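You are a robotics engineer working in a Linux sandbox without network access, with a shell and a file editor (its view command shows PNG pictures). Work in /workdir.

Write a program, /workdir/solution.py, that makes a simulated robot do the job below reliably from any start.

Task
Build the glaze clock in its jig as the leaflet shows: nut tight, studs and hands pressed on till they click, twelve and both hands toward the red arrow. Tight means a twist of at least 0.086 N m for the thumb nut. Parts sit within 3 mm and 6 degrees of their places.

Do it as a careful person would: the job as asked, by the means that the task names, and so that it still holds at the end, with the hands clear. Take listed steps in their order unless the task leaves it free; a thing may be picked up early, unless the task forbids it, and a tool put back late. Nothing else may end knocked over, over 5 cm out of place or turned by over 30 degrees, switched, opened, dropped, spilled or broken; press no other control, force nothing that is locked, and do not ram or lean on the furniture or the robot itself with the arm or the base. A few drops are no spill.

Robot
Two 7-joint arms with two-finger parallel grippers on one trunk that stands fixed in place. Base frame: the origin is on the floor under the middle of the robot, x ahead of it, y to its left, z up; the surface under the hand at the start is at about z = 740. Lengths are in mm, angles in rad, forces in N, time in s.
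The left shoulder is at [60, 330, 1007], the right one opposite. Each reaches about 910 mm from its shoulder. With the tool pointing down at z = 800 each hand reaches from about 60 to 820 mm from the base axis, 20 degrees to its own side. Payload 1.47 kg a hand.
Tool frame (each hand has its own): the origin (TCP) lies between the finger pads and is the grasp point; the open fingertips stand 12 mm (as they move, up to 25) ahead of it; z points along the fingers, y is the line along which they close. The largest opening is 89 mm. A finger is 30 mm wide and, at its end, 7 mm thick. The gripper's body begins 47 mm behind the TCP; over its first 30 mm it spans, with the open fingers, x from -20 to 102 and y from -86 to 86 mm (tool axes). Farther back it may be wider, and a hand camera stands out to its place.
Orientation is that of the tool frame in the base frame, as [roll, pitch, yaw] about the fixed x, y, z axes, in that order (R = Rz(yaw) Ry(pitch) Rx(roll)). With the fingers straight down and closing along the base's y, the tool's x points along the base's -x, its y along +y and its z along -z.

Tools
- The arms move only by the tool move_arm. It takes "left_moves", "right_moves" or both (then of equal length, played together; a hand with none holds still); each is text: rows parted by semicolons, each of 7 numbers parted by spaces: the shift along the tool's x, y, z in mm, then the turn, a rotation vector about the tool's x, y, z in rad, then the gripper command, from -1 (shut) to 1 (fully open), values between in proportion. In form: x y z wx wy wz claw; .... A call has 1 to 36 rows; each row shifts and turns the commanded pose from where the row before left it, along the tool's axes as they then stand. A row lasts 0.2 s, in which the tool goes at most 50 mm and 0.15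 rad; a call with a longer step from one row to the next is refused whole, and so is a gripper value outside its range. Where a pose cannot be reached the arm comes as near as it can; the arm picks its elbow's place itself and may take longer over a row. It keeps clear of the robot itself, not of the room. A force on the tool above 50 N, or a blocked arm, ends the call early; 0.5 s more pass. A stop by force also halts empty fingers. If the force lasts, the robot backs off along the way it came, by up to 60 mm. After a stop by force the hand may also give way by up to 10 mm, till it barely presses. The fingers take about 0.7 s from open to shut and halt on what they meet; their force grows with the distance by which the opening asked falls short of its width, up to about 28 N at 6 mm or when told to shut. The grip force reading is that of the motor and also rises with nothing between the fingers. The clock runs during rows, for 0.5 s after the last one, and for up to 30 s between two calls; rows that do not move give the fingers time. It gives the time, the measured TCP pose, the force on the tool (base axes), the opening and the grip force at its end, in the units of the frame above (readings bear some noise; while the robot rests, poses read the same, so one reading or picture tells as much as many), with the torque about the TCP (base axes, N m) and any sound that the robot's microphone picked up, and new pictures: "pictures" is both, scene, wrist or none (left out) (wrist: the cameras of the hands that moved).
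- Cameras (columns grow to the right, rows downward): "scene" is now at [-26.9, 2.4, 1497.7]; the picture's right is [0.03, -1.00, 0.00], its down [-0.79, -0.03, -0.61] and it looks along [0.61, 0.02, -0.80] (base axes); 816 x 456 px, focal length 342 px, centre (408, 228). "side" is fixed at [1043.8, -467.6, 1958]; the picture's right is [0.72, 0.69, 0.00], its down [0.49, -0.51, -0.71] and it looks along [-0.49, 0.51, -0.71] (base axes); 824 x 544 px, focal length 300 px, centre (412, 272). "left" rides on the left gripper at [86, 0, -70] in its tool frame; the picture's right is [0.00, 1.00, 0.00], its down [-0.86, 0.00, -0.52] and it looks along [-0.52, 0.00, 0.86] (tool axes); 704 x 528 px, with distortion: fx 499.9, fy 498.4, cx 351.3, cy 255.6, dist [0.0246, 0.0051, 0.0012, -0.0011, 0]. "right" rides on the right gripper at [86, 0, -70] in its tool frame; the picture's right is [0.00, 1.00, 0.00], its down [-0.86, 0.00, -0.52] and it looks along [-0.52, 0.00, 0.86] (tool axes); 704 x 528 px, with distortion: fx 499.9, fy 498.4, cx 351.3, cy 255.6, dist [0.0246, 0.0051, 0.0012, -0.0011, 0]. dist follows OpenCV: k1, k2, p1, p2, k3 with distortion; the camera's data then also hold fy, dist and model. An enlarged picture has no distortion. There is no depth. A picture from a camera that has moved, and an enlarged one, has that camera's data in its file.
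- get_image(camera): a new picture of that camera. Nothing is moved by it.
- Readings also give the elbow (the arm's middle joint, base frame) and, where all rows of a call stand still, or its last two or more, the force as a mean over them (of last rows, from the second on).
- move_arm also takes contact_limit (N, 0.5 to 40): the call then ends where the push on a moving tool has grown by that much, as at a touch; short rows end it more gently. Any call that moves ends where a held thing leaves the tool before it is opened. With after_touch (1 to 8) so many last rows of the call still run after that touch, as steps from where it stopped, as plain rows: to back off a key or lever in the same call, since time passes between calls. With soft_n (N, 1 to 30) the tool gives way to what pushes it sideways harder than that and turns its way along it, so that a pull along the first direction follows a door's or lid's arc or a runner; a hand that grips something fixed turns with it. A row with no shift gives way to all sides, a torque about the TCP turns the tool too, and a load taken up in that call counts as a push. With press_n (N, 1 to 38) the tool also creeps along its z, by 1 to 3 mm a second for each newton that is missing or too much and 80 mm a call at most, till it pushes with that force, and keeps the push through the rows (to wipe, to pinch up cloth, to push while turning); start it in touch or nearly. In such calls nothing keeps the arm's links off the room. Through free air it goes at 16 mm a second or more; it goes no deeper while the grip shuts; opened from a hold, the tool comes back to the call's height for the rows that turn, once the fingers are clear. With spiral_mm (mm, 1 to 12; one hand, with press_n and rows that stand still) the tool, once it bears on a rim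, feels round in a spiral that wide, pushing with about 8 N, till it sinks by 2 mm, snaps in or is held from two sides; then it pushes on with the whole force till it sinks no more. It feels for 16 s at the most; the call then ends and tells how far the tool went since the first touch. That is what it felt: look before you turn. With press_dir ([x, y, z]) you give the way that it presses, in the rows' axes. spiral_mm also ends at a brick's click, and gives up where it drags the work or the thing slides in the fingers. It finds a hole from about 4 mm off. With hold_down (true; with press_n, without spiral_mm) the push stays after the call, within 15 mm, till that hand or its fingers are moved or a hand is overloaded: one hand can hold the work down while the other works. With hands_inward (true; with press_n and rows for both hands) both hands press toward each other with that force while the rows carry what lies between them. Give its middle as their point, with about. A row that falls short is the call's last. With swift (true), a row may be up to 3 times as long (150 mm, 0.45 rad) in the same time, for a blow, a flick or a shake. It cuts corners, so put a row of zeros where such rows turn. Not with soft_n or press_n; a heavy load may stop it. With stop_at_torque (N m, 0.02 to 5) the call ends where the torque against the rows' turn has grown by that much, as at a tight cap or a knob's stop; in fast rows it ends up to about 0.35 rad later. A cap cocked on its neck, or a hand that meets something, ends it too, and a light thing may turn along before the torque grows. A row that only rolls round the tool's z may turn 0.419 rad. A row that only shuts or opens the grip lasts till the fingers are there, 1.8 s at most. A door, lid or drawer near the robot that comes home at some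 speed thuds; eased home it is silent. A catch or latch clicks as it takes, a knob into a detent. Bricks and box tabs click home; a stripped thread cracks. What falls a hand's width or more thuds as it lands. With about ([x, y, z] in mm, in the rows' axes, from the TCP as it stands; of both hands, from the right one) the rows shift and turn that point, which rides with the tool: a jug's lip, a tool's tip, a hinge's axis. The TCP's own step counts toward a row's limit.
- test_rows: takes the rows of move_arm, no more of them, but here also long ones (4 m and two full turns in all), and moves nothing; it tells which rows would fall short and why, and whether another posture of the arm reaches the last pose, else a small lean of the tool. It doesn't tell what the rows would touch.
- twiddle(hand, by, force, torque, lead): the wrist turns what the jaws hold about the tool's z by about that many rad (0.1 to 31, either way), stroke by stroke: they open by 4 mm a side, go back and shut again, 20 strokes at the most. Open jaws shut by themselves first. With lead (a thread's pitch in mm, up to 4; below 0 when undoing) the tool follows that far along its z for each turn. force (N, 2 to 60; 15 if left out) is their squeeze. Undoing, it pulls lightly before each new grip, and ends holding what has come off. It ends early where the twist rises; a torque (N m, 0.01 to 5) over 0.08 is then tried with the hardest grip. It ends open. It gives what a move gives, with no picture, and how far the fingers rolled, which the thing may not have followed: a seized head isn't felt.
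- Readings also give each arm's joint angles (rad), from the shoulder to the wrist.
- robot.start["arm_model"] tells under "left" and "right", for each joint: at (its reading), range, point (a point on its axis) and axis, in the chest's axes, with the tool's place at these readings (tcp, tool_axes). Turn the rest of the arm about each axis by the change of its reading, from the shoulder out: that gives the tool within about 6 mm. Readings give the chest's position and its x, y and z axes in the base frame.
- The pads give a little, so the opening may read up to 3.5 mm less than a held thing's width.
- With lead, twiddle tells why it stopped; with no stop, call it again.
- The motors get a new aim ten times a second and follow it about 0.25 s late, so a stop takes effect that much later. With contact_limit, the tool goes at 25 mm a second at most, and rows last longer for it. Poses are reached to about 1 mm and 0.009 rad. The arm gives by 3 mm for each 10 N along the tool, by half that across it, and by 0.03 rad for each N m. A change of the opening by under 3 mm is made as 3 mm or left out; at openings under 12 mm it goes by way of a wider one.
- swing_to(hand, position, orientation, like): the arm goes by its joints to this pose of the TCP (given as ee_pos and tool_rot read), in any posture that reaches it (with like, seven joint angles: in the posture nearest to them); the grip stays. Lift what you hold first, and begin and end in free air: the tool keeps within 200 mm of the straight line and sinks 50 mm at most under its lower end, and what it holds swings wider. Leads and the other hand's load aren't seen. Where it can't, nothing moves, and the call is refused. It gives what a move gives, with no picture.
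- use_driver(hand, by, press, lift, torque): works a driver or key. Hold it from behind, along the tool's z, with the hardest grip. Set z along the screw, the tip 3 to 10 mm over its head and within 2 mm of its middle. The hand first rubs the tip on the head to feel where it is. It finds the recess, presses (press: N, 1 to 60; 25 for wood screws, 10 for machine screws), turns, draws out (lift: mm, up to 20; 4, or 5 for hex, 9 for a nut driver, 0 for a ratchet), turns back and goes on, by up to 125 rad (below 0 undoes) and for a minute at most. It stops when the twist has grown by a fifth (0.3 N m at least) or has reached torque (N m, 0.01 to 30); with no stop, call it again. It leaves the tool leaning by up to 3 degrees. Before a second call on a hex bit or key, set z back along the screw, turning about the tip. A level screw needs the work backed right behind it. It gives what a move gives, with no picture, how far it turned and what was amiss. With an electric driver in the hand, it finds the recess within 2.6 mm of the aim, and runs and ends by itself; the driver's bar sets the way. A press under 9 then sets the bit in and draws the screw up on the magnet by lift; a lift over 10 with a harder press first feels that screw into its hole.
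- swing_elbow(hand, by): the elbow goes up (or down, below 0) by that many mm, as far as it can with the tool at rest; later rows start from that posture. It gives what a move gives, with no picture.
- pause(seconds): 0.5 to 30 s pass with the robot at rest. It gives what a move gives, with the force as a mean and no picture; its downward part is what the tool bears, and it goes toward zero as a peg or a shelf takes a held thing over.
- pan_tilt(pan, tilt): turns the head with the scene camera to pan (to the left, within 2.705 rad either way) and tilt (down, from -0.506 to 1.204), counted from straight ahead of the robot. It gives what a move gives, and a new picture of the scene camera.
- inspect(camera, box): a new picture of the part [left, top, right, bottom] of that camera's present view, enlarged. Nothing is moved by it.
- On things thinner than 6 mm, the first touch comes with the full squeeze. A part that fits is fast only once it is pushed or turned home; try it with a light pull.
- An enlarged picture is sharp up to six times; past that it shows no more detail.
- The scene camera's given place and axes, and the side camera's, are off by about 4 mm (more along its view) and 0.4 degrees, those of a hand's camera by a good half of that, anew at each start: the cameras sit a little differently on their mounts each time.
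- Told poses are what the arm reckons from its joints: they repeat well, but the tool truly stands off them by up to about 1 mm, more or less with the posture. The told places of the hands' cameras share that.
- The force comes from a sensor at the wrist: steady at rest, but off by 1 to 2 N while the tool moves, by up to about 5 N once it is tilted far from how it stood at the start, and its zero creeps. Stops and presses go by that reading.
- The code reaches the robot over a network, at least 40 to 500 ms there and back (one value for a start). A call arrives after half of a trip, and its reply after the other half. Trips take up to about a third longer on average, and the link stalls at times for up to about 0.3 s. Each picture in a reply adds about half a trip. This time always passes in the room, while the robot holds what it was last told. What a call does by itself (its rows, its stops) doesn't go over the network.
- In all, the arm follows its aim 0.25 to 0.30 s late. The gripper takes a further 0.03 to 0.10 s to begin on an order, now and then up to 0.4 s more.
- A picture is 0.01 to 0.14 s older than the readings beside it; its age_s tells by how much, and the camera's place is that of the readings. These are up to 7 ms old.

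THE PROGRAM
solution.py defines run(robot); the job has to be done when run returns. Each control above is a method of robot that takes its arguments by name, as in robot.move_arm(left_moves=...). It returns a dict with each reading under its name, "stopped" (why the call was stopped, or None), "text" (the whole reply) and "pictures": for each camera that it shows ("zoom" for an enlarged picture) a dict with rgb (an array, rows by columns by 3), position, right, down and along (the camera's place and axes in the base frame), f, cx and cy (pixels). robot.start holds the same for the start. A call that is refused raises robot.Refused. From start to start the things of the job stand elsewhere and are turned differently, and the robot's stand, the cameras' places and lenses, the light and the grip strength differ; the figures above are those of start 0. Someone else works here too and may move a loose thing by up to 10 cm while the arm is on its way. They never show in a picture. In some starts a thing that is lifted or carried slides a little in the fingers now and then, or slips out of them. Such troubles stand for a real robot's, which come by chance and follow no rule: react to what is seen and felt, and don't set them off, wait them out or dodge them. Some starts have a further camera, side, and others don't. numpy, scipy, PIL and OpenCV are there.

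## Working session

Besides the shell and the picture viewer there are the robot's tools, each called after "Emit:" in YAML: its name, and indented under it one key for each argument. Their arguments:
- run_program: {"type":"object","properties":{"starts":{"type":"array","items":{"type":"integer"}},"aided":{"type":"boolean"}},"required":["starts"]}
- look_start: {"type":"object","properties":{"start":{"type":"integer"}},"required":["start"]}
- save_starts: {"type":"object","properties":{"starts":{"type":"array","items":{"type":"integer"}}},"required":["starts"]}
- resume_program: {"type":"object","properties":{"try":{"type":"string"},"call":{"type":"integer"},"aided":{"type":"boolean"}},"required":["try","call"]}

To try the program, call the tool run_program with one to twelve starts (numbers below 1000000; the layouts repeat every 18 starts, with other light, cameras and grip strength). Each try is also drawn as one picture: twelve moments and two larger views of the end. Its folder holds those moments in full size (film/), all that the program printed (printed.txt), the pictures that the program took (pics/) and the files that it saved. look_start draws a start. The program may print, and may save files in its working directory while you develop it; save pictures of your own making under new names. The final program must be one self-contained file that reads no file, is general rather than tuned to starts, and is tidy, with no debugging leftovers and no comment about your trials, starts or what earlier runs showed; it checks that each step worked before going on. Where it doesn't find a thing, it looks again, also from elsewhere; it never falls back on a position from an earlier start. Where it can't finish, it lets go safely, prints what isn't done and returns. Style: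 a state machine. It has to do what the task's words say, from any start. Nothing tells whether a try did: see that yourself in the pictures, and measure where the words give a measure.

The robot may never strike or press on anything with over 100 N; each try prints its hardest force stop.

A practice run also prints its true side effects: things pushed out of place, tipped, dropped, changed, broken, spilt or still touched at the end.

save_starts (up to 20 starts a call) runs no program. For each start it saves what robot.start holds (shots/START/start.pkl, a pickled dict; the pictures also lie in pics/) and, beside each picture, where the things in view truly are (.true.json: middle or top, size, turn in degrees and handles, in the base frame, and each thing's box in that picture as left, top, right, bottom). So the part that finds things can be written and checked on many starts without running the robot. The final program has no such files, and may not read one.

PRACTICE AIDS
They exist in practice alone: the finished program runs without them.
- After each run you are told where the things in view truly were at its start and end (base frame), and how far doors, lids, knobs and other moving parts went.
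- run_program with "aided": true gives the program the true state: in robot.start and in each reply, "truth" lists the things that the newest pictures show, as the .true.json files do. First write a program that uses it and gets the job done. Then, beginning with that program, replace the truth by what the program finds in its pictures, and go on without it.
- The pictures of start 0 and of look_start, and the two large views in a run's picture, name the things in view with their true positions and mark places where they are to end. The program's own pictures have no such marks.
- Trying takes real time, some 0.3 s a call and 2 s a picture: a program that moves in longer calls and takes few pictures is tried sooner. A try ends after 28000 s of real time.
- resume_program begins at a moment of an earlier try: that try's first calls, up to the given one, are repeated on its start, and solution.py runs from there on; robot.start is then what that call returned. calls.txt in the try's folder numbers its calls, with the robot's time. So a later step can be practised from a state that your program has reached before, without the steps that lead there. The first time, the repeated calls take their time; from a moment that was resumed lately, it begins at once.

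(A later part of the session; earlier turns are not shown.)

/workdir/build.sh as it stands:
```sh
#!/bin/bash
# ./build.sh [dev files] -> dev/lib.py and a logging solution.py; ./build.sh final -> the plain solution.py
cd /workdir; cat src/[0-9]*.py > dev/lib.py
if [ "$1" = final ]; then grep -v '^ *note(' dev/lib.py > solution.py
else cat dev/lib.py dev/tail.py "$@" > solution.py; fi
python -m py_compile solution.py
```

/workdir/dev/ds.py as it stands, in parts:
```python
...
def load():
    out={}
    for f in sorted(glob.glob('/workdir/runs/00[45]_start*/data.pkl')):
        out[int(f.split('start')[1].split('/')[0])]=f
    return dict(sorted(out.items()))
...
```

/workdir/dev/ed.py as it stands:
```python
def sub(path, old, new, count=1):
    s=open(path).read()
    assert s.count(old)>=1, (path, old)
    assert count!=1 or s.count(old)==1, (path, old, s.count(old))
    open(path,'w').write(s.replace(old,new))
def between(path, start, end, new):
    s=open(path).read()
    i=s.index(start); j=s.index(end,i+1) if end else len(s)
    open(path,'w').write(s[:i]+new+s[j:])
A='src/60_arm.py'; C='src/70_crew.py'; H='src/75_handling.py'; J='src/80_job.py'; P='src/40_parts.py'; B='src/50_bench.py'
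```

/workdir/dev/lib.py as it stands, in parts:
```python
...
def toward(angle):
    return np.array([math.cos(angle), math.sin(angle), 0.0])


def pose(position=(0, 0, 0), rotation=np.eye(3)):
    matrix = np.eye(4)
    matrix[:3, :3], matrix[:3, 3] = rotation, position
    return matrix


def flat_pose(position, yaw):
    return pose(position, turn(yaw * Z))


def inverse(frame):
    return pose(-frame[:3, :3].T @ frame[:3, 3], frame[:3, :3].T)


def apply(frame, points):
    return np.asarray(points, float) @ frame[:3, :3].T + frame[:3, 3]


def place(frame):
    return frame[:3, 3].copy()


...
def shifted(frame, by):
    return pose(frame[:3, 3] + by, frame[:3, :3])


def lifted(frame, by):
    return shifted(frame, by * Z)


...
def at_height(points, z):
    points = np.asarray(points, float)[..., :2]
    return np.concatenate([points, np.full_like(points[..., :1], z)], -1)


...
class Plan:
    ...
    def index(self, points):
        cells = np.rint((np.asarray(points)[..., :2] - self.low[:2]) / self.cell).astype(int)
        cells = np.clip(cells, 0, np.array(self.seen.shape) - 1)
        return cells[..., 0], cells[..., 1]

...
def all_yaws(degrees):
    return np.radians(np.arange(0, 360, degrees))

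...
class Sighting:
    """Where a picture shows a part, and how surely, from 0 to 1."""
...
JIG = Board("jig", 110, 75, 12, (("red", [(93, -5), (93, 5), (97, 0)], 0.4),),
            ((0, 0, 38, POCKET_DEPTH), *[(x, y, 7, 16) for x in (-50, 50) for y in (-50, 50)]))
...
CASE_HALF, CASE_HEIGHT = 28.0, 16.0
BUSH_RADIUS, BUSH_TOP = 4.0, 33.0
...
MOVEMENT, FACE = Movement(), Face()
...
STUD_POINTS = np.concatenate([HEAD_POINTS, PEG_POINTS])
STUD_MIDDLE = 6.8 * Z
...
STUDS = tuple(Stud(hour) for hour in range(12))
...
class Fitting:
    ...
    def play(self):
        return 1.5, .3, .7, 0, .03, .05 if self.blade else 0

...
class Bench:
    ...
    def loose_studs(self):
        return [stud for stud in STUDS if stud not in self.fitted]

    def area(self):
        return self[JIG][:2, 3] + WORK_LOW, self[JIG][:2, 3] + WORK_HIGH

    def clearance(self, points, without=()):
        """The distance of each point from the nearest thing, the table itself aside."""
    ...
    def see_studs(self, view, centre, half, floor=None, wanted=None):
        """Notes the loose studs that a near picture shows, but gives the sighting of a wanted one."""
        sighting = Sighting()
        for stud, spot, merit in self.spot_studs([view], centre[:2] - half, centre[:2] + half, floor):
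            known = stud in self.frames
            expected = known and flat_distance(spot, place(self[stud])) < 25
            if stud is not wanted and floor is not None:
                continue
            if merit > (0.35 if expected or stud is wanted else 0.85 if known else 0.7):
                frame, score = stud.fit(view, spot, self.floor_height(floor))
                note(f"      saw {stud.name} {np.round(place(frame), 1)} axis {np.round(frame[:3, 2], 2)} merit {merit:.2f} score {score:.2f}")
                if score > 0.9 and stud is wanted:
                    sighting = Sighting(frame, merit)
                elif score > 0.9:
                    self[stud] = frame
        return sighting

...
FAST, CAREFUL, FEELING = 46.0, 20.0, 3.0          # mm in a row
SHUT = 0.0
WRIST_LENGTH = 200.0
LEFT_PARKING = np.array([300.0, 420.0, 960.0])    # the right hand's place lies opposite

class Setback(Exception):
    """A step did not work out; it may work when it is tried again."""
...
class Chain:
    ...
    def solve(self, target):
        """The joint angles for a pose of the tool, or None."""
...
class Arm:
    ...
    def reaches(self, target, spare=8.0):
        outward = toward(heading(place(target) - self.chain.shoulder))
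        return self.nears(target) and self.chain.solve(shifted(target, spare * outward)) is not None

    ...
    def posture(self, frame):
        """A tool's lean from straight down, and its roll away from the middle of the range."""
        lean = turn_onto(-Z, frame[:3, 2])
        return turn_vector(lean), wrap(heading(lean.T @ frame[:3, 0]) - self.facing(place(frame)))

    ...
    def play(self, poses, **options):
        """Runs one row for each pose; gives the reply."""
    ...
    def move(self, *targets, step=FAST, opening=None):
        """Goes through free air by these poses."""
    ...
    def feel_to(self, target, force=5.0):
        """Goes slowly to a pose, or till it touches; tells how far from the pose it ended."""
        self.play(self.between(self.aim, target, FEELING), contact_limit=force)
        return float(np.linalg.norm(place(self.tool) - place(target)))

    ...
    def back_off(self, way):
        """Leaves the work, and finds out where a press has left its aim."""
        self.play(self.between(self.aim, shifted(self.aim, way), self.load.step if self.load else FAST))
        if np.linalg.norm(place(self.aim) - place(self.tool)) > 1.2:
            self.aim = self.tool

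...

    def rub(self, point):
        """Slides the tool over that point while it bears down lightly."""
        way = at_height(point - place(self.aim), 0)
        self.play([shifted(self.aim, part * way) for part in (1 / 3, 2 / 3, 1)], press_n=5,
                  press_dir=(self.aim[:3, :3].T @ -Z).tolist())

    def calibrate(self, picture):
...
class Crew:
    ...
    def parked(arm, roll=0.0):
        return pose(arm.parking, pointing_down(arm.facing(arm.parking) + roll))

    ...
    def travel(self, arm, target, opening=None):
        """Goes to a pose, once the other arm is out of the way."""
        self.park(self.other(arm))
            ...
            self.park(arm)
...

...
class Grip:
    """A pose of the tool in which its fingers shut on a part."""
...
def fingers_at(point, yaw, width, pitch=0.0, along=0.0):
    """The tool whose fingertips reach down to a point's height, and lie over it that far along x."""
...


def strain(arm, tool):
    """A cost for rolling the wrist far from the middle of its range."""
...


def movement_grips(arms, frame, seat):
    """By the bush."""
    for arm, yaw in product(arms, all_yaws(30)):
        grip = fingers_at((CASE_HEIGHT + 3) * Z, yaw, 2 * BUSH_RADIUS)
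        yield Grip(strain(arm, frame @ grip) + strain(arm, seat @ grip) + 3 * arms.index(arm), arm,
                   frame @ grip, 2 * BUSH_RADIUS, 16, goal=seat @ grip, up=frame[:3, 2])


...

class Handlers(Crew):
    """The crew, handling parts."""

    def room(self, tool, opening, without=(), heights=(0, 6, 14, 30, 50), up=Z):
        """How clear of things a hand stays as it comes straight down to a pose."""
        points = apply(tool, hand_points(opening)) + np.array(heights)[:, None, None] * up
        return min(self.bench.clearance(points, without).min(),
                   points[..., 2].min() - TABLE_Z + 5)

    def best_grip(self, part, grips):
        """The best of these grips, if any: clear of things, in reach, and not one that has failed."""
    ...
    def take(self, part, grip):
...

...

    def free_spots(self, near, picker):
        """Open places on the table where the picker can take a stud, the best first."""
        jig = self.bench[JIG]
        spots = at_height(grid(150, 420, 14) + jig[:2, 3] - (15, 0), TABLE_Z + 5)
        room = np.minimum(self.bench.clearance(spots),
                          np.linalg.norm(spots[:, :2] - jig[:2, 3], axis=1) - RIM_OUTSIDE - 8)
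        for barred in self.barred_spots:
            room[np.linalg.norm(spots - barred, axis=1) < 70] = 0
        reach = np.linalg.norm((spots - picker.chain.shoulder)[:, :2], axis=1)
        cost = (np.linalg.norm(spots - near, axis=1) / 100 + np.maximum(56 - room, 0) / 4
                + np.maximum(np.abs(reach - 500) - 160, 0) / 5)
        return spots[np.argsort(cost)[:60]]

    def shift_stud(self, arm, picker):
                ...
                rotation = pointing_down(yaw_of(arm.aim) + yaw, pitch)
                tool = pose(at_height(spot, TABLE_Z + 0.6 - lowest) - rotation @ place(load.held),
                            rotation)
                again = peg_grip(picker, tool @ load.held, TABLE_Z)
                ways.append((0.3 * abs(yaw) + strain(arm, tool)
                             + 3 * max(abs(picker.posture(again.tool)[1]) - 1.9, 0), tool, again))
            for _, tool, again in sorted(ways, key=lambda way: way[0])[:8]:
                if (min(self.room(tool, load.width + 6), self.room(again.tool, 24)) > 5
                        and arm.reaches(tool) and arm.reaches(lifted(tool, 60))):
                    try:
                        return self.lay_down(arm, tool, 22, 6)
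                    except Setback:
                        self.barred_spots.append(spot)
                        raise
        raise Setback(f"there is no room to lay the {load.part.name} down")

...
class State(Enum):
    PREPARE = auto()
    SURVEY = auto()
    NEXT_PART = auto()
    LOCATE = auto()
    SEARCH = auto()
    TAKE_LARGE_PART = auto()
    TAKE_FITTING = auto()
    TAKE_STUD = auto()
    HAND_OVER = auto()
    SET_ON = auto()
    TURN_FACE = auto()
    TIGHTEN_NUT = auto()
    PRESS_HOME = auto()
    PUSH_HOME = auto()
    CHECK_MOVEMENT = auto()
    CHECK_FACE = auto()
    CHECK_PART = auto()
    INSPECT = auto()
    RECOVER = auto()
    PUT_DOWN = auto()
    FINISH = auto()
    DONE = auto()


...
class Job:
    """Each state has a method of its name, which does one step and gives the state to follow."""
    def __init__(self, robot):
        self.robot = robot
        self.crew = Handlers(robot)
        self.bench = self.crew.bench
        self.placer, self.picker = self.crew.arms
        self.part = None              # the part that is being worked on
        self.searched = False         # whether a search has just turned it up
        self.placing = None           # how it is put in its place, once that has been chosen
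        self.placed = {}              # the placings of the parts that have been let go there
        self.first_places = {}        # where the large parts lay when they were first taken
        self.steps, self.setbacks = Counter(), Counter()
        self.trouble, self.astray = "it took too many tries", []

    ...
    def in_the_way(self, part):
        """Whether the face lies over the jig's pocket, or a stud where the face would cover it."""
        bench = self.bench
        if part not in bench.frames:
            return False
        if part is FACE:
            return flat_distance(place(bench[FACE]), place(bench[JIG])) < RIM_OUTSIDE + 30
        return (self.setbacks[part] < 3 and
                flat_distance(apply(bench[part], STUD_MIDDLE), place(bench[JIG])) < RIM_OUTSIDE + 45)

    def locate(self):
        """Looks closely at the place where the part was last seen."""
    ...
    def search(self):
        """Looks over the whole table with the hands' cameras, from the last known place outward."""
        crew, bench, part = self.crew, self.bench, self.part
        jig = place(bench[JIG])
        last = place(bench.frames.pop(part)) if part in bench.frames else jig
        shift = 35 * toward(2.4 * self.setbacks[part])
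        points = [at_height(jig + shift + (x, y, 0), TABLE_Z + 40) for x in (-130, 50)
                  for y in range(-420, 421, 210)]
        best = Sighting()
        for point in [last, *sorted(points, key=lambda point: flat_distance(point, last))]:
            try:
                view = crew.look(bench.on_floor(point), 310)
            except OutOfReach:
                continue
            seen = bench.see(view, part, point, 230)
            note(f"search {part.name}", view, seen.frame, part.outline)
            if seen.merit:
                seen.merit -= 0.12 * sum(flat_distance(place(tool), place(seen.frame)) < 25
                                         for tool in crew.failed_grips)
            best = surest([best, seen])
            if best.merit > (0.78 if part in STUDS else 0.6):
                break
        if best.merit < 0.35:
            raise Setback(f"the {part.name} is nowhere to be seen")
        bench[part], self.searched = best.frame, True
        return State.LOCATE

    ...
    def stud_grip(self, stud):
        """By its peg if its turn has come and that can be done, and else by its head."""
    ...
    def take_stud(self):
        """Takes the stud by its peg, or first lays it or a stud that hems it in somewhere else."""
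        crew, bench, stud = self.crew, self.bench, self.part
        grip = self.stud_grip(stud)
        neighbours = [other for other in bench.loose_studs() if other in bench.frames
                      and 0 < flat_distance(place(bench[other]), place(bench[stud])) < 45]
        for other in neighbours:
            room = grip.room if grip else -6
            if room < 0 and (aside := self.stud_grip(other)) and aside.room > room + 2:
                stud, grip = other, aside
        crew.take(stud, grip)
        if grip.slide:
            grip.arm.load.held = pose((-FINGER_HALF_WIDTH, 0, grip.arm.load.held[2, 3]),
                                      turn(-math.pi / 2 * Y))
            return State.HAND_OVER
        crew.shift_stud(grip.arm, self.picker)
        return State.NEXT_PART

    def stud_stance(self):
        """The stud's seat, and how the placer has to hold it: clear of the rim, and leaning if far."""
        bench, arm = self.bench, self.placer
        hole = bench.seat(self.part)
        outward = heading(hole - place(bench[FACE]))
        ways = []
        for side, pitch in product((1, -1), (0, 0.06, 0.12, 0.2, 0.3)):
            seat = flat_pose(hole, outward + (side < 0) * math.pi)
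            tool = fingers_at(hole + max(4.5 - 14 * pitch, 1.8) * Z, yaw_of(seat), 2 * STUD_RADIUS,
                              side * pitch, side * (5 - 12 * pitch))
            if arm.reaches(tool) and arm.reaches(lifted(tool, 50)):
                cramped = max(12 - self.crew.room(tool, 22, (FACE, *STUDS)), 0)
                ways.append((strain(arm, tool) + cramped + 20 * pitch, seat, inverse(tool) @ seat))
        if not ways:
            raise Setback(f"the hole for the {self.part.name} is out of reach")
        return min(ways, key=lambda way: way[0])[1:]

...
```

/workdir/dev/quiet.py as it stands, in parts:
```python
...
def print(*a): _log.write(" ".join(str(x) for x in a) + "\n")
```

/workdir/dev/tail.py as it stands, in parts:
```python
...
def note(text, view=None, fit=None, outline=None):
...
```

```bash
cd /workdir && python - <<'EOF'
import sys; sys.path.insert(0,'dev')
from ed import *
sub(A, 'LEFT_PARKING = np.array([300.0, 420.0, 960.0])', 'LEFT_PARKING = np.array([300.0, 530.0, 960.0])')
sub(H, '''    """By the bush."""
    for arm, yaw in product(arms, all_yaws(30)):
        grip = fingers_at((CASE_HEIGHT + 3) * Z, yaw, 2 * BUSH_RADIUS)
        yield Grip(strain(arm, frame @ grip) + strain(arm, seat @ grip) + 3 * arms.index(arm), arm,
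                   frame @ grip, 2 * BUSH_RADIUS, 16, goal=seat @ grip, up=frame[:3, 2])
''', '''    """By the bush; a leaning hand reaches farther, and nearer to its own shoulder."""
    for arm, yaw, pitch in product(arms, all_yaws(30), (0, 0.2, -0.2, 0.35, -0.35)):
        grip = fingers_at((CASE_HEIGHT + 3) * Z, yaw, 2 * BUSH_RADIUS, pitch, -20 * pitch)
        yield Grip(strain(arm, frame @ grip) + strain(arm, seat @ grip) + 3 * arms.index(arm)
                   + 30 * abs(pitch), arm, frame @ grip, 2 * BUSH_RADIUS, 16, goal=seat @ grip,
                   up=frame[:3, 2])
''')
sub(H, '''                        and arm.reaches(tool) and arm.reaches(lifted(tool, 60))):
''', '''                        and all(hand.reaches(lifted(stance, up), 20) for up in (0, 60)
                                for hand, stance in ((arm, tool), (picker, again.tool)))):
''')
sub(H, '''        reach = np.linalg.norm((spots - picker.chain.shoulder)[:, :2], axis=1)
        cost = (np.linalg.norm(spots - near, axis=1) / 100 + np.maximum(56 - room, 0) / 4
                + np.maximum(np.abs(reach - 500) - 160, 0) / 5)
''', '''        reach, *parked = (np.linalg.norm((spots - point)[:, :2], axis=1) for point in
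                          (picker.chain.shoulder, picker.parking, picker.other_parking))
        cost = (np.linalg.norm(spots - near, axis=1) / 100 + np.maximum(56 - room, 0) / 4
                + np.maximum(np.abs(reach - 500) - 160, 0) / 5
                + np.maximum(280 - np.minimum(*parked), 0) / 5)
''')
sub(H, '''    def free_spots(self, near, picker):
''', '''    def nudge(self, stud):
        """Draws a stud toward open ground, with the shut fingertips on its back."""
        bench, frame = self.bench, self.bench[stud]
        middle, points = apply(frame, STUD_MIDDLE), apply(frame, STUD_POINTS)
        top = points[points[:, 2] > points[:, 2].max() - 0.5].mean(0)
        ways = []
        for arm, yaw, side in product(self.arms, all_yaws(15), (1, -1)):
            tool, way = fingers_at(top, yaw + (side < 0) * math.pi, SHUT, along=9 * side), toward(yaw)
            room = bench.clearance(middle + np.outer((4, 10, 20, NUDGE), way), (stud,))
            if (middle + NUDGE * way)[0] > bench.area()[0][0] + 25:
                ways.append((strain(arm, tool) - np.minimum(room, 30).mean(), arm, tool, way))
        for _, arm, tool, way in sorted(ways, key=lambda way: way[0]):
            ends = (tool, shifted(tool, NUDGE * way))
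            if all(arm.reaches(end) and self.room(end, SHUT, bench.loose_studs()) > 1 for end in ends):
                self.travel(arm, lifted(tool, 30), SHUT)
                arm.move(lifted(tool, 9), step=CAREFUL)
                arm.feel_to(lifted(tool, -3), 2)
                note(f"      nudge from {np.round(middle)} along {np.round(way, 2)} axis {np.round(frame[:3, 2], 2)} top at {arm.tool[2, 3] - tool[2, 3]:.1f}")
                arm.rub(place(ends[1]), 3, 8)
                note(f"      ends at {arm.tool[2, 3] - tool[2, 3]:.1f}")
                arm.back_off(45 * Z)
                bench[stud] = shifted(frame, NUDGE / 2 * way)
                return
        raise Setback(f"the {stud.name} is hemmed in")

    def free_spots(self, near, picker):
''')
sub(H, '''class Handlers(Crew):
''', '''NUDGE = 36.0


class Handlers(Crew):
''')
sub(A, '''    def rub(self, point):
        """Slides the tool over that point while it bears down lightly."""
        way = at_height(point - place(self.aim), 0)
        self.play([shifted(self.aim, part * way) for part in (1 / 3, 2 / 3, 1)], press_n=5,
                  press_dir=(self.aim[:3, :3].T @ -Z).tolist())
''', '''    def rub(self, point, force=5, rows=3):
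        """Slides the tool over that point while it bears down lightly."""
        way = at_height(point - place(self.aim), 0)
        self.play([shifted(self.aim, way * (row + 1) / rows) for row in range(rows)], press_n=force,
                  press_dir=(self.aim[:3, :3].T @ -Z).tolist())
''')
sub(B, "sighting = Sighting(frame, merit)", "sighting = Sighting(frame, merit + min(score - 1.1, 0.4) / 2)")
sub(J, '''    HAND_OVER = auto()
''', '''    NUDGE_STUD = auto()
    HAND_OVER = auto()
''')
sub(J, '''        self.placing = None           # how it is put''', '''        self.nudged = False           # whether it has been nudged since a grip was last tried
        self.placing = None           # how it is put''')
sub(J, '''                stud, grip = other, aside
        crew.take(stud, grip)
''', '''                stud, grip = other, aside
        if not self.nudged and (grip is None or grip.room < 2 and self.setbacks[self.part]):
            return State.NUDGE_STUD
        self.nudged = False
        crew.take(stud, grip)
''')
sub(J, '''    def stud_stance(self):
''', '''    def nudge_stud(self):
        self.nudged = True
        self.crew.nudge(self.part)
        return State.NEXT_PART

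    def stud_stance(self):
''')
sub(J, "return (self.setbacks[part] < 3 and", "return (self.setbacks[part] < 7 and")
sub(J, "for y in range(-420, 421, 210)]", "for y in range(-400, 401, 200)]")
EOF
cat > dev/x_nudge.py <<'EOF'

def _x_next(self):
    todo = self.__dict__.setdefault("todo", [STUDS[i] for i in (5, 6, 11, 0, 1, 2, 3, 10)])
    if not todo: return State.FINISH
    stud = self.part = todo.pop(0)
    self.searched = False
    if self.locate() is not State.TAKE_STUD: return State.NEXT_PART
    g0 = self.stud_grip(stud); a = apply(self.bench[stud], STUD_MIDDLE)
    self.crew.nudge(stud)
    if self.locate() is not State.TAKE_STUD:
        note("NUDGED lost " + stud.name); return State.NEXT_PART
    g1 = self.stud_grip(stud); b = apply(self.bench[stud], STUD_MIDDLE)
    note(f"NUDGED {stud.name} by {np.round(b - a)} axis {np.round(self.bench[stud][:3, 2], 1)} room {g0 and round(g0.room, 1)} -> {g1 and round(g1.room, 1)}")
    return State.NEXT_PART
Job.next_part = _x_next
EOF
./build.sh dev/x_nudge.py; cat > /tmp/t.py <<'EOF'
import sys; sys.path.insert(0,'dev')
from nv import *
st=pickle.load(open('shots/6/start.pkl','rb'))
class R: start=st
crew=Handlers(R()); L,Rr=crew.arms
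crew.bench[JIG]=pose((465,50,752))
for p in ((285,287),(260,330),(255,250),(300,400),(400,100),(700,420)):
  for yaw in (2.4,-1):
    f=flat_pose((*p,740),yaw); crew.bench[MOVEMENT]=f
    g=crew.best_grip(MOVEMENT, movement_grips([L,Rr],f,pose((465,50,752))))
    print(p, g and (g.arm.side, round(g.cost,1), np.linalg.norm(g.arm.posture(g.tool)[0]).round(2), (inverse(g.tool)@f@np.array([0,0,25,1]))[:3].round(1)))
print(L.chain.solve(crew.parked(L)).round(2), L.chain.solve(lifted(crew.parked(L),180)).round(2))
EOF
python /tmp/t.py
```

```text
(285, 287) ('right', 3.6, np.float64(0.0), array([ 0. ,  0. , 18.8]))
(285, 287) ('right', 3.3, np.float64(0.0), array([ 0. ,  0. , 18.8]))
(260, 330) ('left', 6.5, np.float64(0.2), array([ 3.3,  0. , 21.2]))
(260, 330) ('left', 6.4, np.float64(0.2), array([ 3.3,  0. , 21.2]))
(255, 250) ('right', 3.6, np.float64(0.0), array([ 0. ,  0. , 18.8]))
(255, 250) ('right', 3.3, np.float64(0.0), array([ 0. ,  0. , 18.8]))
(300, 400) ('left', 0.4, np.float64(0.0), array([ 0. ,  0. , 18.8]))
(300, 400) ('left', 0.6, np.float64(0.0), array([ 0. ,  0. , 18.8]))
(400, 100) ('left', 1.3, np.float64(0.0), array([ 0. ,  0. , 18.8]))
(400, 100) ('left', 0.9, np.float64(0.0), array([ 0. ,  0. , 18.8]))
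(700, 420) ('left', 0.4, np.float64(0.0), array([ 0. ,  0. , 18.8]))
(700, 420) ('left', 0.5, np.float64(0.0), array([ 0. ,  0. , 18.8]))
[-0.7  -0.54  0.    2.56 -0.    1.12  0.  ] [-0.7  -0.52  0.    2.03 -0.    1.64  0.  ]
```

Emit:
run_program:
  starts: [70,61,67,65]

```text
start 70: the program ran to its end; ended at 226 s after 110 calls; force stops 0; side effects: none; picture: runs/020_start70/film.png
truly, at the start (base frame, mm): clock movement middle [407.0, 18.0, 765.0], turned -102.0 degrees; clock face middle [469.0, 234.0, 750.0], turned 14.0 degrees; brass washer middle [472.0, -178.0, 759.0], turned -92.0 degrees; thumb nut middle [471.0, -224.0, 762.0], turned -92.0 degrees; hour stud middle [674.0, -382.0, 748.0], turned -43.0 degrees; hour stud middle [420.0, -74.0, 748.0], turned 8.0 degrees; hour stud middle [418.0, -97.0, 748.0], turned 142.0 degrees; hour stud middle [579.0, -413.0, 748.0], turned -118.0 degrees; hour stud middle [421.0, -365.0, 748.0], turned 8.0 degrees; hour stud middle [591.0, -84.0, 750.0], turned -96.0 degrees; hour stud middle [615.0, -85.0, 748.0], turned 101.0 degrees; hour stud middle [370.0, -61.0, 748.0], turned 147.0 degrees; hour stud middle [525.0, -138.0, 748.0], turned -111.0 degrees; hour stud middle [549.0, -104.0, 748.0], turned -142.0 degrees; hour stud middle [361.0, -251.0, 748.0], turned -69.0 degrees; hour stud middle [662.0, -130.0, 750.0], turned -167.0 degrees
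truly, at the end (base frame, mm): clock movement middle [407.0, 18.0, 765.0], turned -102.0 degrees; clock face middle [469.0, 234.0, 750.0], turned 14.0 degrees; brass washer middle [472.0, -178.0, 759.0], turned -92.0 degrees; thumb nut middle [471.0, -224.0, 762.0], turned -92.0 degrees; hour stud middle [684.0, -397.0, 748.0], turned 129.0 degrees; hour stud middle [424.0, -70.0, 748.0], turned -149.0 degrees; hour stud middle [418.0, -97.0, 748.0], turned 141.0 degrees; hour stud middle [574.0, -414.0, 748.0], turned 37.0 degrees; hour stud middle [421.0, -365.0, 748.0], turned 8.0 degrees; hour stud middle [586.0, -102.0, 751.0], turned -91.0 degrees; hour stud middle [620.0, -97.0, 748.0], turned 99.0 degrees; hour stud middle [370.0, -61.0, 748.0], turned 147.0 degrees; hour stud middle [525.0, -138.0, 748.0], turned -111.0 degrees; hour stud middle [549.0, -104.0, 748.0], turned -142.0 degrees; hour stud middle [362.0, -251.0, 748.0], turned -69.0 degrees; hour stud middle [670.0, -115.0, 748.0], turned 164.0 degrees
Not fitted: movement, face, washer, nut, red stud, orange stud, yellow stud, green stud, teal stud, blue stud, purple stud, pink stud, white stud, tan stud, brown stud, black stud, hour hand, minute hand; it took too many tries.

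start 61: the program ran to its end; ended at 217 s after 113 calls; force stops 0; side effects: none; picture: runs/020_start61/film.png
truly, at the start (base frame, mm): clock movement middle [419.0, 205.0, 765.0], turned -30.0 degrees; clock face middle [569.0, 314.0, 750.0], turned -2.0 degrees; brass washer middle [398.0, -156.0, 759.0], turned -90.0 degrees; thumb nut middle [398.0, -202.0, 762.0], turned -90.0 degrees; hour stud middle [366.0, 9.0, 748.0], turned 10.0 degrees; hour stud middle [592.0, -35.0, 750.0], turned 97.0 degrees; hour stud middle [353.0, -320.0, 748.0], turned 20.0 degrees; hour stud middle [462.0, -55.0, 748.0], turned -137.0 degrees; hour stud middle [383.0, 119.0, 748.0], turned 171.0 degrees; hour stud middle [348.0, -93.0, 748.0], turned -71.0 degrees; hour stud middle [646.0, -364.0, 748.0], turned -36.0 degrees; hour stud middle [649.0, -59.0, 748.0], turned -6.0 degrees; hour stud middle [311.0, 143.0, 748.0], turned 97.0 degrees; hour stud middle [349.0, -216.0, 748.0], turned 41.0 degrees; hour stud middle [421.0, -35.0, 749.0], turned -115.0 degrees; hour stud middle [410.0, -120.0, 748.0], turned 140.0 degrees
truly, at the end (base frame, mm): clock movement middle [419.0, 205.0, 765.0], turned -30.0 degrees; clock face middle [569.0, 314.0, 750.0], turned -2.0 degrees; brass washer middle [398.0, -156.0, 759.0], turned -90.0 degrees; thumb nut middle [398.0, -202.0, 762.0], turned -90.0 degrees; hour stud middle [361.0, 8.0, 748.0], turned 19.0 degrees; hour stud middle [592.0, -35.0, 750.0], turned 97.0 degrees; hour stud middle [337.0, -322.0, 748.0], turned 21.0 degrees; hour stud middle [462.0, -54.0, 748.0], turned -130.0 degrees; hour stud middle [383.0, 119.0, 748.0], turned 171.0 degrees; hour stud middle [340.0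, -77.0, 748.0], turned -62.0 degrees; hour stud middle [632.0, -352.0, 748.0], turned -42.0 degrees; hour stud middle [649.0, -59.0, 748.0], turned -6.0 degrees; hour stud middle [311.0, 143.0, 748.0], turned 97.0 degrees; hour stud middle [349.0, -216.0, 748.0], turned 41.0 degrees; hour stud middle [428.0, -48.0, 750.0], turned -119.0 degrees; hour stud middle [402.0, -103.0, 748.0], turned -64.0 degrees
Not fitted: movement, face, washer, nut, red stud, orange stud, yellow stud, green stud, teal stud, blue stud, purple stud, pink stud, white stud, tan stud, brown stud, black stud, hour hand, minute hand; it took too many tries.

start 67: the program ran to its end; ended at 175 s after 109 calls; force stops 0; side effects: none; picture: runs/020_start67/film.png
truly, at the start (base frame, mm): clock movement middle [416.0, 33.0, 765.0], turned -95.0 degrees; clock face middle [509.0, 330.0, 750.0], turned -6.0 degrees; brass washer middle [475.0, -76.0, 759.0], turned -90.0 degrees; thumb nut middle [475.0, -122.0, 762.0], turned -90.0 degrees; hour stud middle [685.0, -134.0, 748.0], turned 156.0 degrees; hour stud middle [415.0, -58.0, 748.0], turned -157.0 degrees; hour stud middle [496.0, -305.0, 748.0], turned 55.0 degrees; hour stud middle [407.0, 85.0, 748.0], turned 121.0 degrees; hour stud middle [529.0, -351.0, 748.0], turned -167.0 degrees; hour stud middle [617.0, -321.0, 748.0], turned -23.0 degrees; hour stud middle [476.0, 3.0, 748.0], turned -116.0 degrees; hour stud middle [578.0, -356.0, 748.0], turned 95.0 degrees; hour stud middle [684.0, 104.0, 750.0], turned 125.0 degrees; hour stud middle [402.0, -69.0, 748.0], turned -164.0 degrees; hour stud middle [387.0, -41.0, 750.0], turned -9.0 degrees; hour stud middle [686.0, 2.0, 748.0], turned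 79.0 degrees
truly, at the end (base frame, mm): clock movement middle [416.0, 33.0, 765.0], turned -95.0 degrees; clock face middle [509.0, 330.0, 750.0], turned -6.0 degrees; brass washer middle [475.0, -76.0, 759.0], turned -90.0 degrees; thumb nut middle [475.0, -122.0, 762.0], turned -90.0 degrees; hour stud middle [687.0, -126.0, 749.0], turned -118.0 degrees; hour stud middle [424.0, -48.0, 748.0], turned -154.0 degrees; hour stud middle [495.0, -308.0, 748.0], turned 61.0 degrees; hour stud middle [407.0, 85.0, 748.0], turned 121.0 degrees; hour stud middle [529.0, -351.0, 748.0], turned -167.0 degrees; hour stud middle [635.0, -320.0, 748.0], turned -176.0 degrees; hour stud middle [463.0, -8.0, 748.0], turned 39.0 degrees; hour stud middle [578.0, -356.0, 748.0], turned 95.0 degrees; hour stud middle [684.0, 104.0, 750.0], turned 125.0 degrees; hour stud middle [402.0, -69.0, 748.0], turned -164.0 degrees; hour stud middle [379.0, -28.0, 748.0], turned 26.0 degrees; hour stud middle [687.0, -16.0, 748.0], turned 98.0 degrees
Not fitted: movement, face, washer, nut, red stud, orange stud, yellow stud, green stud, teal stud, blue stud, purple stud, pink stud, white stud, tan stud, brown stud, black stud, hour hand, minute hand; the green stud is hemmed in.

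start 65: the program ran to its end; ended at 184 s after 105 calls; force stops 1, the hardest at 50 N; side effects: none; picture: runs/020_start65/film.png
truly, at the start (base frame, mm): clock movement middle [339.0, 83.0, 765.0], turned 180.0 degrees; clock face middle [467.0, 293.0, 750.0], turned 97.0 degrees; brass washer middle [425.0, -126.0, 759.0], turned -90.0 degrees; thumb nut middle [425.0, -172.0, 762.0], turned -90.0 degrees; hour stud middle [493.0, -34.0, 750.0], turned -116.0 degrees; hour stud middle [532.0, -396.0, 748.0], turned -94.0 degrees; hour stud middle [373.0, -72.0, 748.0], turned 19.0 degrees; hour stud middle [323.0, -175.0, 748.0], turned -64.0 degrees; hour stud middle [384.0, -31.0, 748.0], turned -26.0 degrees; hour stud middle [563.0, -71.0, 748.0], turned -31.0 degrees; hour stud middle [634.0, -363.0, 748.0], turned -28.0 degrees; hour stud middle [435.0, -36.0, 750.0], turned 68.0 degrees; hour stud middle [480.0, -376.0, 748.0], turned 166.0 degrees; hour stud middle [393.0, 89.0, 748.0], turned 171.0 degrees; hour stud middle [497.0, -332.0, 748.0], turned 150.0 degrees; hour stud middle [399.0, -310.0, 748.0], turned -167.0 degrees
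truly, at the end (base frame, mm): clock movement middle [339.0, 83.0, 765.0], turned 180.0 degrees; clock face middle [467.0, 293.0, 750.0], turned 97.0 degrees; brass washer middle [425.0, -126.0, 759.0], turned -90.0 degrees; thumb nut middle [425.0, -172.0, 762.0], turned -90.0 degrees; hour stud middle [483.0, -45.0, 748.0], turned -94.0 degrees; hour stud middle [534.0, -402.0, 748.0], turned 108.0 degrees; hour stud middle [363.0, -77.0, 748.0], turned 11.0 degrees; hour stud middle [324.0, -176.0, 748.0], turned -143.0 degrees; hour stud middle [384.0, -31.0, 748.0], turned -26.0 degrees; hour stud middle [547.0, -62.0, 748.0], turned -30.0 degrees; hour stud middle [620.0, -355.0, 748.0], turned -28.0 degrees; hour stud middle [435.0, -36.0, 750.0], turned 68.0 degrees; hour stud middle [480.0, -376.0, 748.0], turned 166.0 degrees; hour stud middle [393.0, 89.0, 748.0], turned 171.0 degrees; hour stud middle [489.0, -326.0, 748.0], turned -31.0 degrees; hour stud middle [387.0, -319.0, 748.0], turned 38.0 degrees
Not fitted: movement, face, washer, nut, red stud, orange stud, yellow stud, green stud, teal stud, blue stud, purple stud, pink stud, white stud, tan stud, brown stud, black stud, hour hand, minute hand; it took too many tries.
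```

```bash
cd /workdir && for d in runs/020_*; do echo $d; grep -h "nudge from\|ends at\|NUDGED\|^!!\|heard\|Trace" $d/log.txt | sed 's/^ *//' | tr '\n' '|' | sed 's/nudge from/\n/g' | cut -c1-230; echo; done
```

```text
runs/020_start61

 [349. -92. 748.] along [-0.5   0.87  0.  ] axis [ 0.83  0.56 -0.03] top at 0.1|ends at -0.2|NUDGED blue stud by [-8. 16.  0.] axis [ 0.9  0.4 -0. ] room 6.9 -> 6.9|
 [ 644. -365.  748.] along [-0.71  0.71  0.  ] axis [-0.76 -0.65 -0.03] top at 0.0|ends at -0.2|NUDGED purple stud by [-14.  11.   0.] axis [-0.6 -0.8 -0. ] room 6.9 -> 6.0|
 [ 411. -118.  748.] along [-0.5   0.87  0.  ] axis [ 0.66  0.75 -0.03] top at 0.4|ends at 0.0|NUDGED black stud by [-8. 16.  0.] axis [ 0.9  0.4 -0. ] room 2.6 -> 5.3|
 [364.  10. 748.] along [-0.71  0.71  0.  ] axis [-0.43  0.89 -0.11] top at -0.8|ends at -1.2|NUDGED red stud by [-5. -1. -0.] axis [-0.4  0.9 -0. ] room 6.9 -> 6.9|
 [ 352. -319.  748.] along [-1.  0.  0.] axis [-0.57  0.82 -0.03] top at 0.1|ends at -0.2|NUDGED yellow stud by [-16.  -1.   0.] axis [-0.3  0.9 -0. ] room 5.2 -> 6.9|
 [463. -56. 748.] along [ 0.71 -0.71  0.  ] axis [ 0.85 -0.53 -0.03] top at 0.1|ends at -0.2|NUDGED green stud by [0. 1. 0.] axis [ 0.8 -0.5 -0. ] room 4.4 -> 5.8|
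 [422. -37. 748.] along [-0. -1.  0.] axis [ 0.59 -0.8  -0.03] top at 2.7|ends at 3.6|NUDGED brown stud by [  5. -12.   0.] axis [-0. -0. -1.] room 1.7 -> 4.3|

runs/020_start65

 [564. -69. 748.] along [-0.87  0.5   0.  ] axis [ 0.28  0.96 -0.03] top at 0.1|ends at -0.2|NUDGED blue stud by [-16.   9.   0.] axis [ 0.5  0.9 -0. ] room 7.0 -> 3.8|
 [ 634. -362.  748.] along [-0.87  0.5   0.  ] axis [ 0.23  0.97 -0.03] top at 0.3|ends at -0.2|NUDGED purple stud by [-13.   8.   0.] axis [ 0.5  0.9 -0. ] room 6.9 -> 6.9|
 [ 399. -312.  748.] along [-0.71 -0.71  0.  ] axis [ 0.46 -0.89 -0.03] top at 0.1|ends at 0.2|NUDGED black stud by [-11.  -9.   0.] axis [ 0.6 -0.8 -0. ] room 4.3 -> 6.9|
 [494. -37. 748.] along [-0. -1.  0.] axis [ 0.54 -0.84 -0.03] top at 3.1|ends at 1.5|NUDGED red stud by [-9. -8.  0.] axis [ 1.  -0.1 -0. ] room 3.0 -> 6.3|
 [ 534. -396.  748.] along [ 0.97 -0.26  0.  ] axis [ 0.98  0.18 -0.03] top at 0.0|ends at -0.4|NUDGED orange stud by [ 2. -6.  0.] axis [ 1.   0.3 -0. ] room 6.9 -> 6.9|
 [373. -75. 748.] along [-0.71 -0.71  0.  ] axis [ 0.08 -1.   -0.03] top at 0.0|ends at 0.6|NUDGED yellow stud by [-10.  -4.   0.] axis [ 0.2 -1.  -0. ] room 6.9 -> 6.9|
 [ 325. -174.  748.] along [0.87 0.5  0.  ] axis [ 0.75  0.66 -0.03] top at 0.3|ends at -0.5|NUDGED green stud by [ 1. -1.  0.] axis [ 0.7  0.7 -0. ] room 6.9 -> 6.9|
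 [ 499. -331.  748.] along [-1.  0.  0.] axis [ 0.57  0.82 -0.03] top at 0.1|ends at 0.3|NUDGED brown stud by [-9.  6.  0.] axis [ 0.5  0.9 -0. ] room 6.9 -> 6.9|

runs/020_start67

 [ 617. -318.  748.] along [1. 0. 0.] axis [ 0.15  0.99 -0.03] top at -0.2|ends at -0.5|NUDGED blue stud by [18.  1.  0.] axis [-0.1  1.  -0. ] room 6.9 -> 6.9|
 [474.   5. 748.] along [-0.71 -0.71  0.  ] axis [-0.9   0.44 -0.03] top at -0.3|ends at -0.5|NUDGED purple stud by [-13. -10.   0.] axis [-0.7  0.7 -0. ] room 5.7 -> 6.9|
 [684.   3. 748.] along [ 0.26 -0.97  0.  ] axis [-1.   -0.07 -0.03] top at -0.2|ends at 0.0|NUDGED black stud by [  1. -18.   0.] axis [-1.  -0.1 -0. ] room 7.0 -> 6.9|
 [ 685. -135.  748.] along [0.26 0.97 0.  ] axis [-0.13 -0.99 -0.03] top at -0.2|ends at -1.1|NUDGED red stud by [ 2. 10.  2.] axis [0.3 0.8 0.5] room 5.0 -> 4.2|
 [414. -55. 748.] along [0.5  0.87 0.  ] axis [-0.38  0.92 -0.03] top at -0.1|ends at -0.3|NUDGED orange stud by [9. 9. 0.] axis [-0.5  0.9 -0. ] room 1.4 -> 3.8|
 [ 495. -304.  748.] along [-1.  0.  0.] axis [-0.95  0.33 -0.03] top at 0.1|ends at -0.8|NUDGED yellow stud by [-1. -3.  0.] axis [-0.9  0.4 -0. ] room 6.9 -> 6.9|!! the green stud is hemmed in|
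 [387. -40. 748.] along [-0.5   0.87  0.  ] axis [-0.07 -0.02 -1.  ] top at 0.1|ends at -3.1|NUDGED brown stud by [-7. 11. -0.] axis [ 0.5 -0.9 -0. ] room 5.4 -> 6.9|

runs/020_start70

 [588. -86. 749.] along [-0.26 -0.97  0.  ] axis [-0.48 -0.77 -0.41] top at 0.1|ends at 0.9|NUDGED blue stud by [ -4. -15.   0.] axis [-0.1  0.6 -0.8] room -1.0 -> 2.9|
 [615. -84. 748.] along [ 0.5  -0.87  0.  ] axis [ 1.   -0.06 -0.03] top at 0.7|ends at 0.9|NUDGED purple stud by [  5. -12.   0.] axis [ 1.   0.1 -0. ] room -0.4 -> 3.6|
 [ 661. -130.  749.] along [0.5  0.87 0.  ] axis [ 0.21  0.09 -0.97] top at -0.2|ends at -3.0|NUDGED black stud by [ 7. 13. -1.] axis [-0.3 -1.  -0. ] room 6.1 -> 5.3|
 [ 671. -383.  748.] along [ 0.71 -0.71  0.  ] axis [-0.84 -0.54 -0.03] top at 0.3|ends at 0.2|NUDGED red stud by [ 10. -15.   0.] axis [-0.8 -0.6 -0. ] room 6.0 -> 6.9|
 [418. -72. 748.] along [0.26 0.97 0.  ] axis [-0.39  0.92 -0.03] top at -0.1|ends at -0.7|NUDGED orange stud by [4. 4. 0.] axis [-0.4  0.9 -0. ] room 6.9 -> 5.5|
 [419. -92. 750.] along [-0.5  -0.87  0.  ] axis [-0.27 -0.67  0.7 ] top at -0.0|ends at -4.2|NUDGED yellow stud by [-4. -7. -3.] axis [-0.4 -0.9 -0. ] room 4.7 -> 6.4|
 [ 576. -411.  748.] along [-0.97  0.26  0.  ] axis [-0.74  0.68 -0.03] top at 0.1|ends at -0.4|NUDGED green stud by [-5. -1.  0.] axis [-0.7  0.7 -0. ] room 6.9 -> 6.9|
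 [ 362. -249.  748.] along [0.97 0.26 0.  ] axis [ 0.82  0.58 -0.03] top at -0.2|ends at -1.5|NUDGED brown stud by [1. 0. 0.] axis [ 0.8  0.6 -0. ] room 6.9 -> 6.9|
```

```bash
cd /workdir && ls && cat build.sh && wc -l src/*.py && grep -n "stopped" runs/020_start65/log.txt | head -20
```

```text
__pycache__
build.sh
dev
pics
runs
shots
solution.py
src
start0
view
#!/bin/bash
# ./build.sh [dev files] -> dev/lib.py and a logging solution.py; ./build.sh final -> the plain solution.py
cd /workdir; cat src/[0-9]*.py > dev/lib.py
if [ "$1" = final ]; then grep -v '^ *note(' dev/lib.py > solution.py
else cat dev/lib.py dev/tail.py "$@" > solution.py; fi
python -m py_compile solution.py
    17 src/00_head.py
   153 src/10_geometry.py
   231 src/20_views.py
   166 src/25_colours.py
    71 src/30_calibration.py
   408 src/40_parts.py
   203 src/50_bench.py
   328 src/60_arm.py
   203 src/70_crew.py
   328 src/75_handling.py
   542 src/80_job.py
  2650 total
66:   47.6 l move4 {'contact_limit': 2} p[570.9, -77.3, 780.1] w0.0 F[0.0, 0.1, 0.8] q[0.3, -0.3, 1.0] e36 stopped in row 4 (left hand): the force on the tool changed by as much as was asked; the commanded pose now lies on the row's line, as far along as the tool got
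87:   69.2 r move5 {'contact_limit': 2} p[640.8, -369.9, 780.3] w0.0 F[0.0, -0.1, 0.4] q[0.3, -0.2, 0.8] e34 stopped in row 5 (right hand): the force on the tool changed by as much as was asked; the commanded pose now lies on the row's line, as far along as the tool got
107:   86.1 r move4 {'contact_limit': 2} p[404.3, -302.8, 780.1] w0.0 F[-0.1, -0.2, 0.9] q[0.3, 0.0, 0.5] e1 stopped in row 4 (right hand): the force on the tool changed by as much as was asked; the commanded pose now lies on the row's line, as far along as the tool got
132:   113.6 l move4 {'contact_limit': 2} p[493.1, -25.5, 783.1] w0.0 F[0.1, 0.2, 0.9] q[0.2, -0.2, 0.8] e30 stopped in row 4 (left hand): the force on the tool changed by as much as was asked; the commanded pose now lies on the row's line, as far along as the tool got
156:   137.3 r move4 {'contact_limit': 2} p[522.0, -394.3, 780.0] w0.0 F[0.4, 0.0, 0.2] q[0.4, -0.2, 0.6] e36 stopped in row 4 (right hand): the force on the tool changed by as much as was asked; the commanded pose now lies on the row's line, as far along as the tool got
177:   151.3 r move5 {'contact_limit': 2} p[379.4, -65.4, 780.0] w0.0 F[0.2, 0.2, 0.7] q[0.8, -0.4, 0.6] e56 stopped in row 5 (right hand): the force on the tool changed by as much as was asked; the commanded pose now lies on the row's line, as far along as the tool got
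196:   163.8 r move5 {'contact_limit': 2} p[314.6, -180.3, 780.3] w0.0 F[0.0, -0.2, 1.5] q[0.8, 0.4, 0.5] e50 stopped in row 5 (right hand): the force on the tool changed by as much as was asked; the commanded pose now lies on the row's line, as far along as the tool got
216:   175.9 r move4 {'contact_limit': 2} p[505.4, -333.3, 780.1] w0.0 F[0.1, -0.2, 0.0] q[0.7, -0.4, 0.6] e57 stopped in row 4 (right hand): the force on the tool changed by as much as was asked; the commanded pose now lies on the row's line, as far along as the tool got
218:   178.0 r move8 {'press_n': 3} p[480.4, -332.5, 780.3] w0.0 F[-0.3, -0.8, 1.5] q[0.7, -0.3, 0.5] e46 stopped in row 7 (right hand): the force on the tool passed its limit at 50 N (the readings are from after the stop); the commanded pose is now the measured one
```

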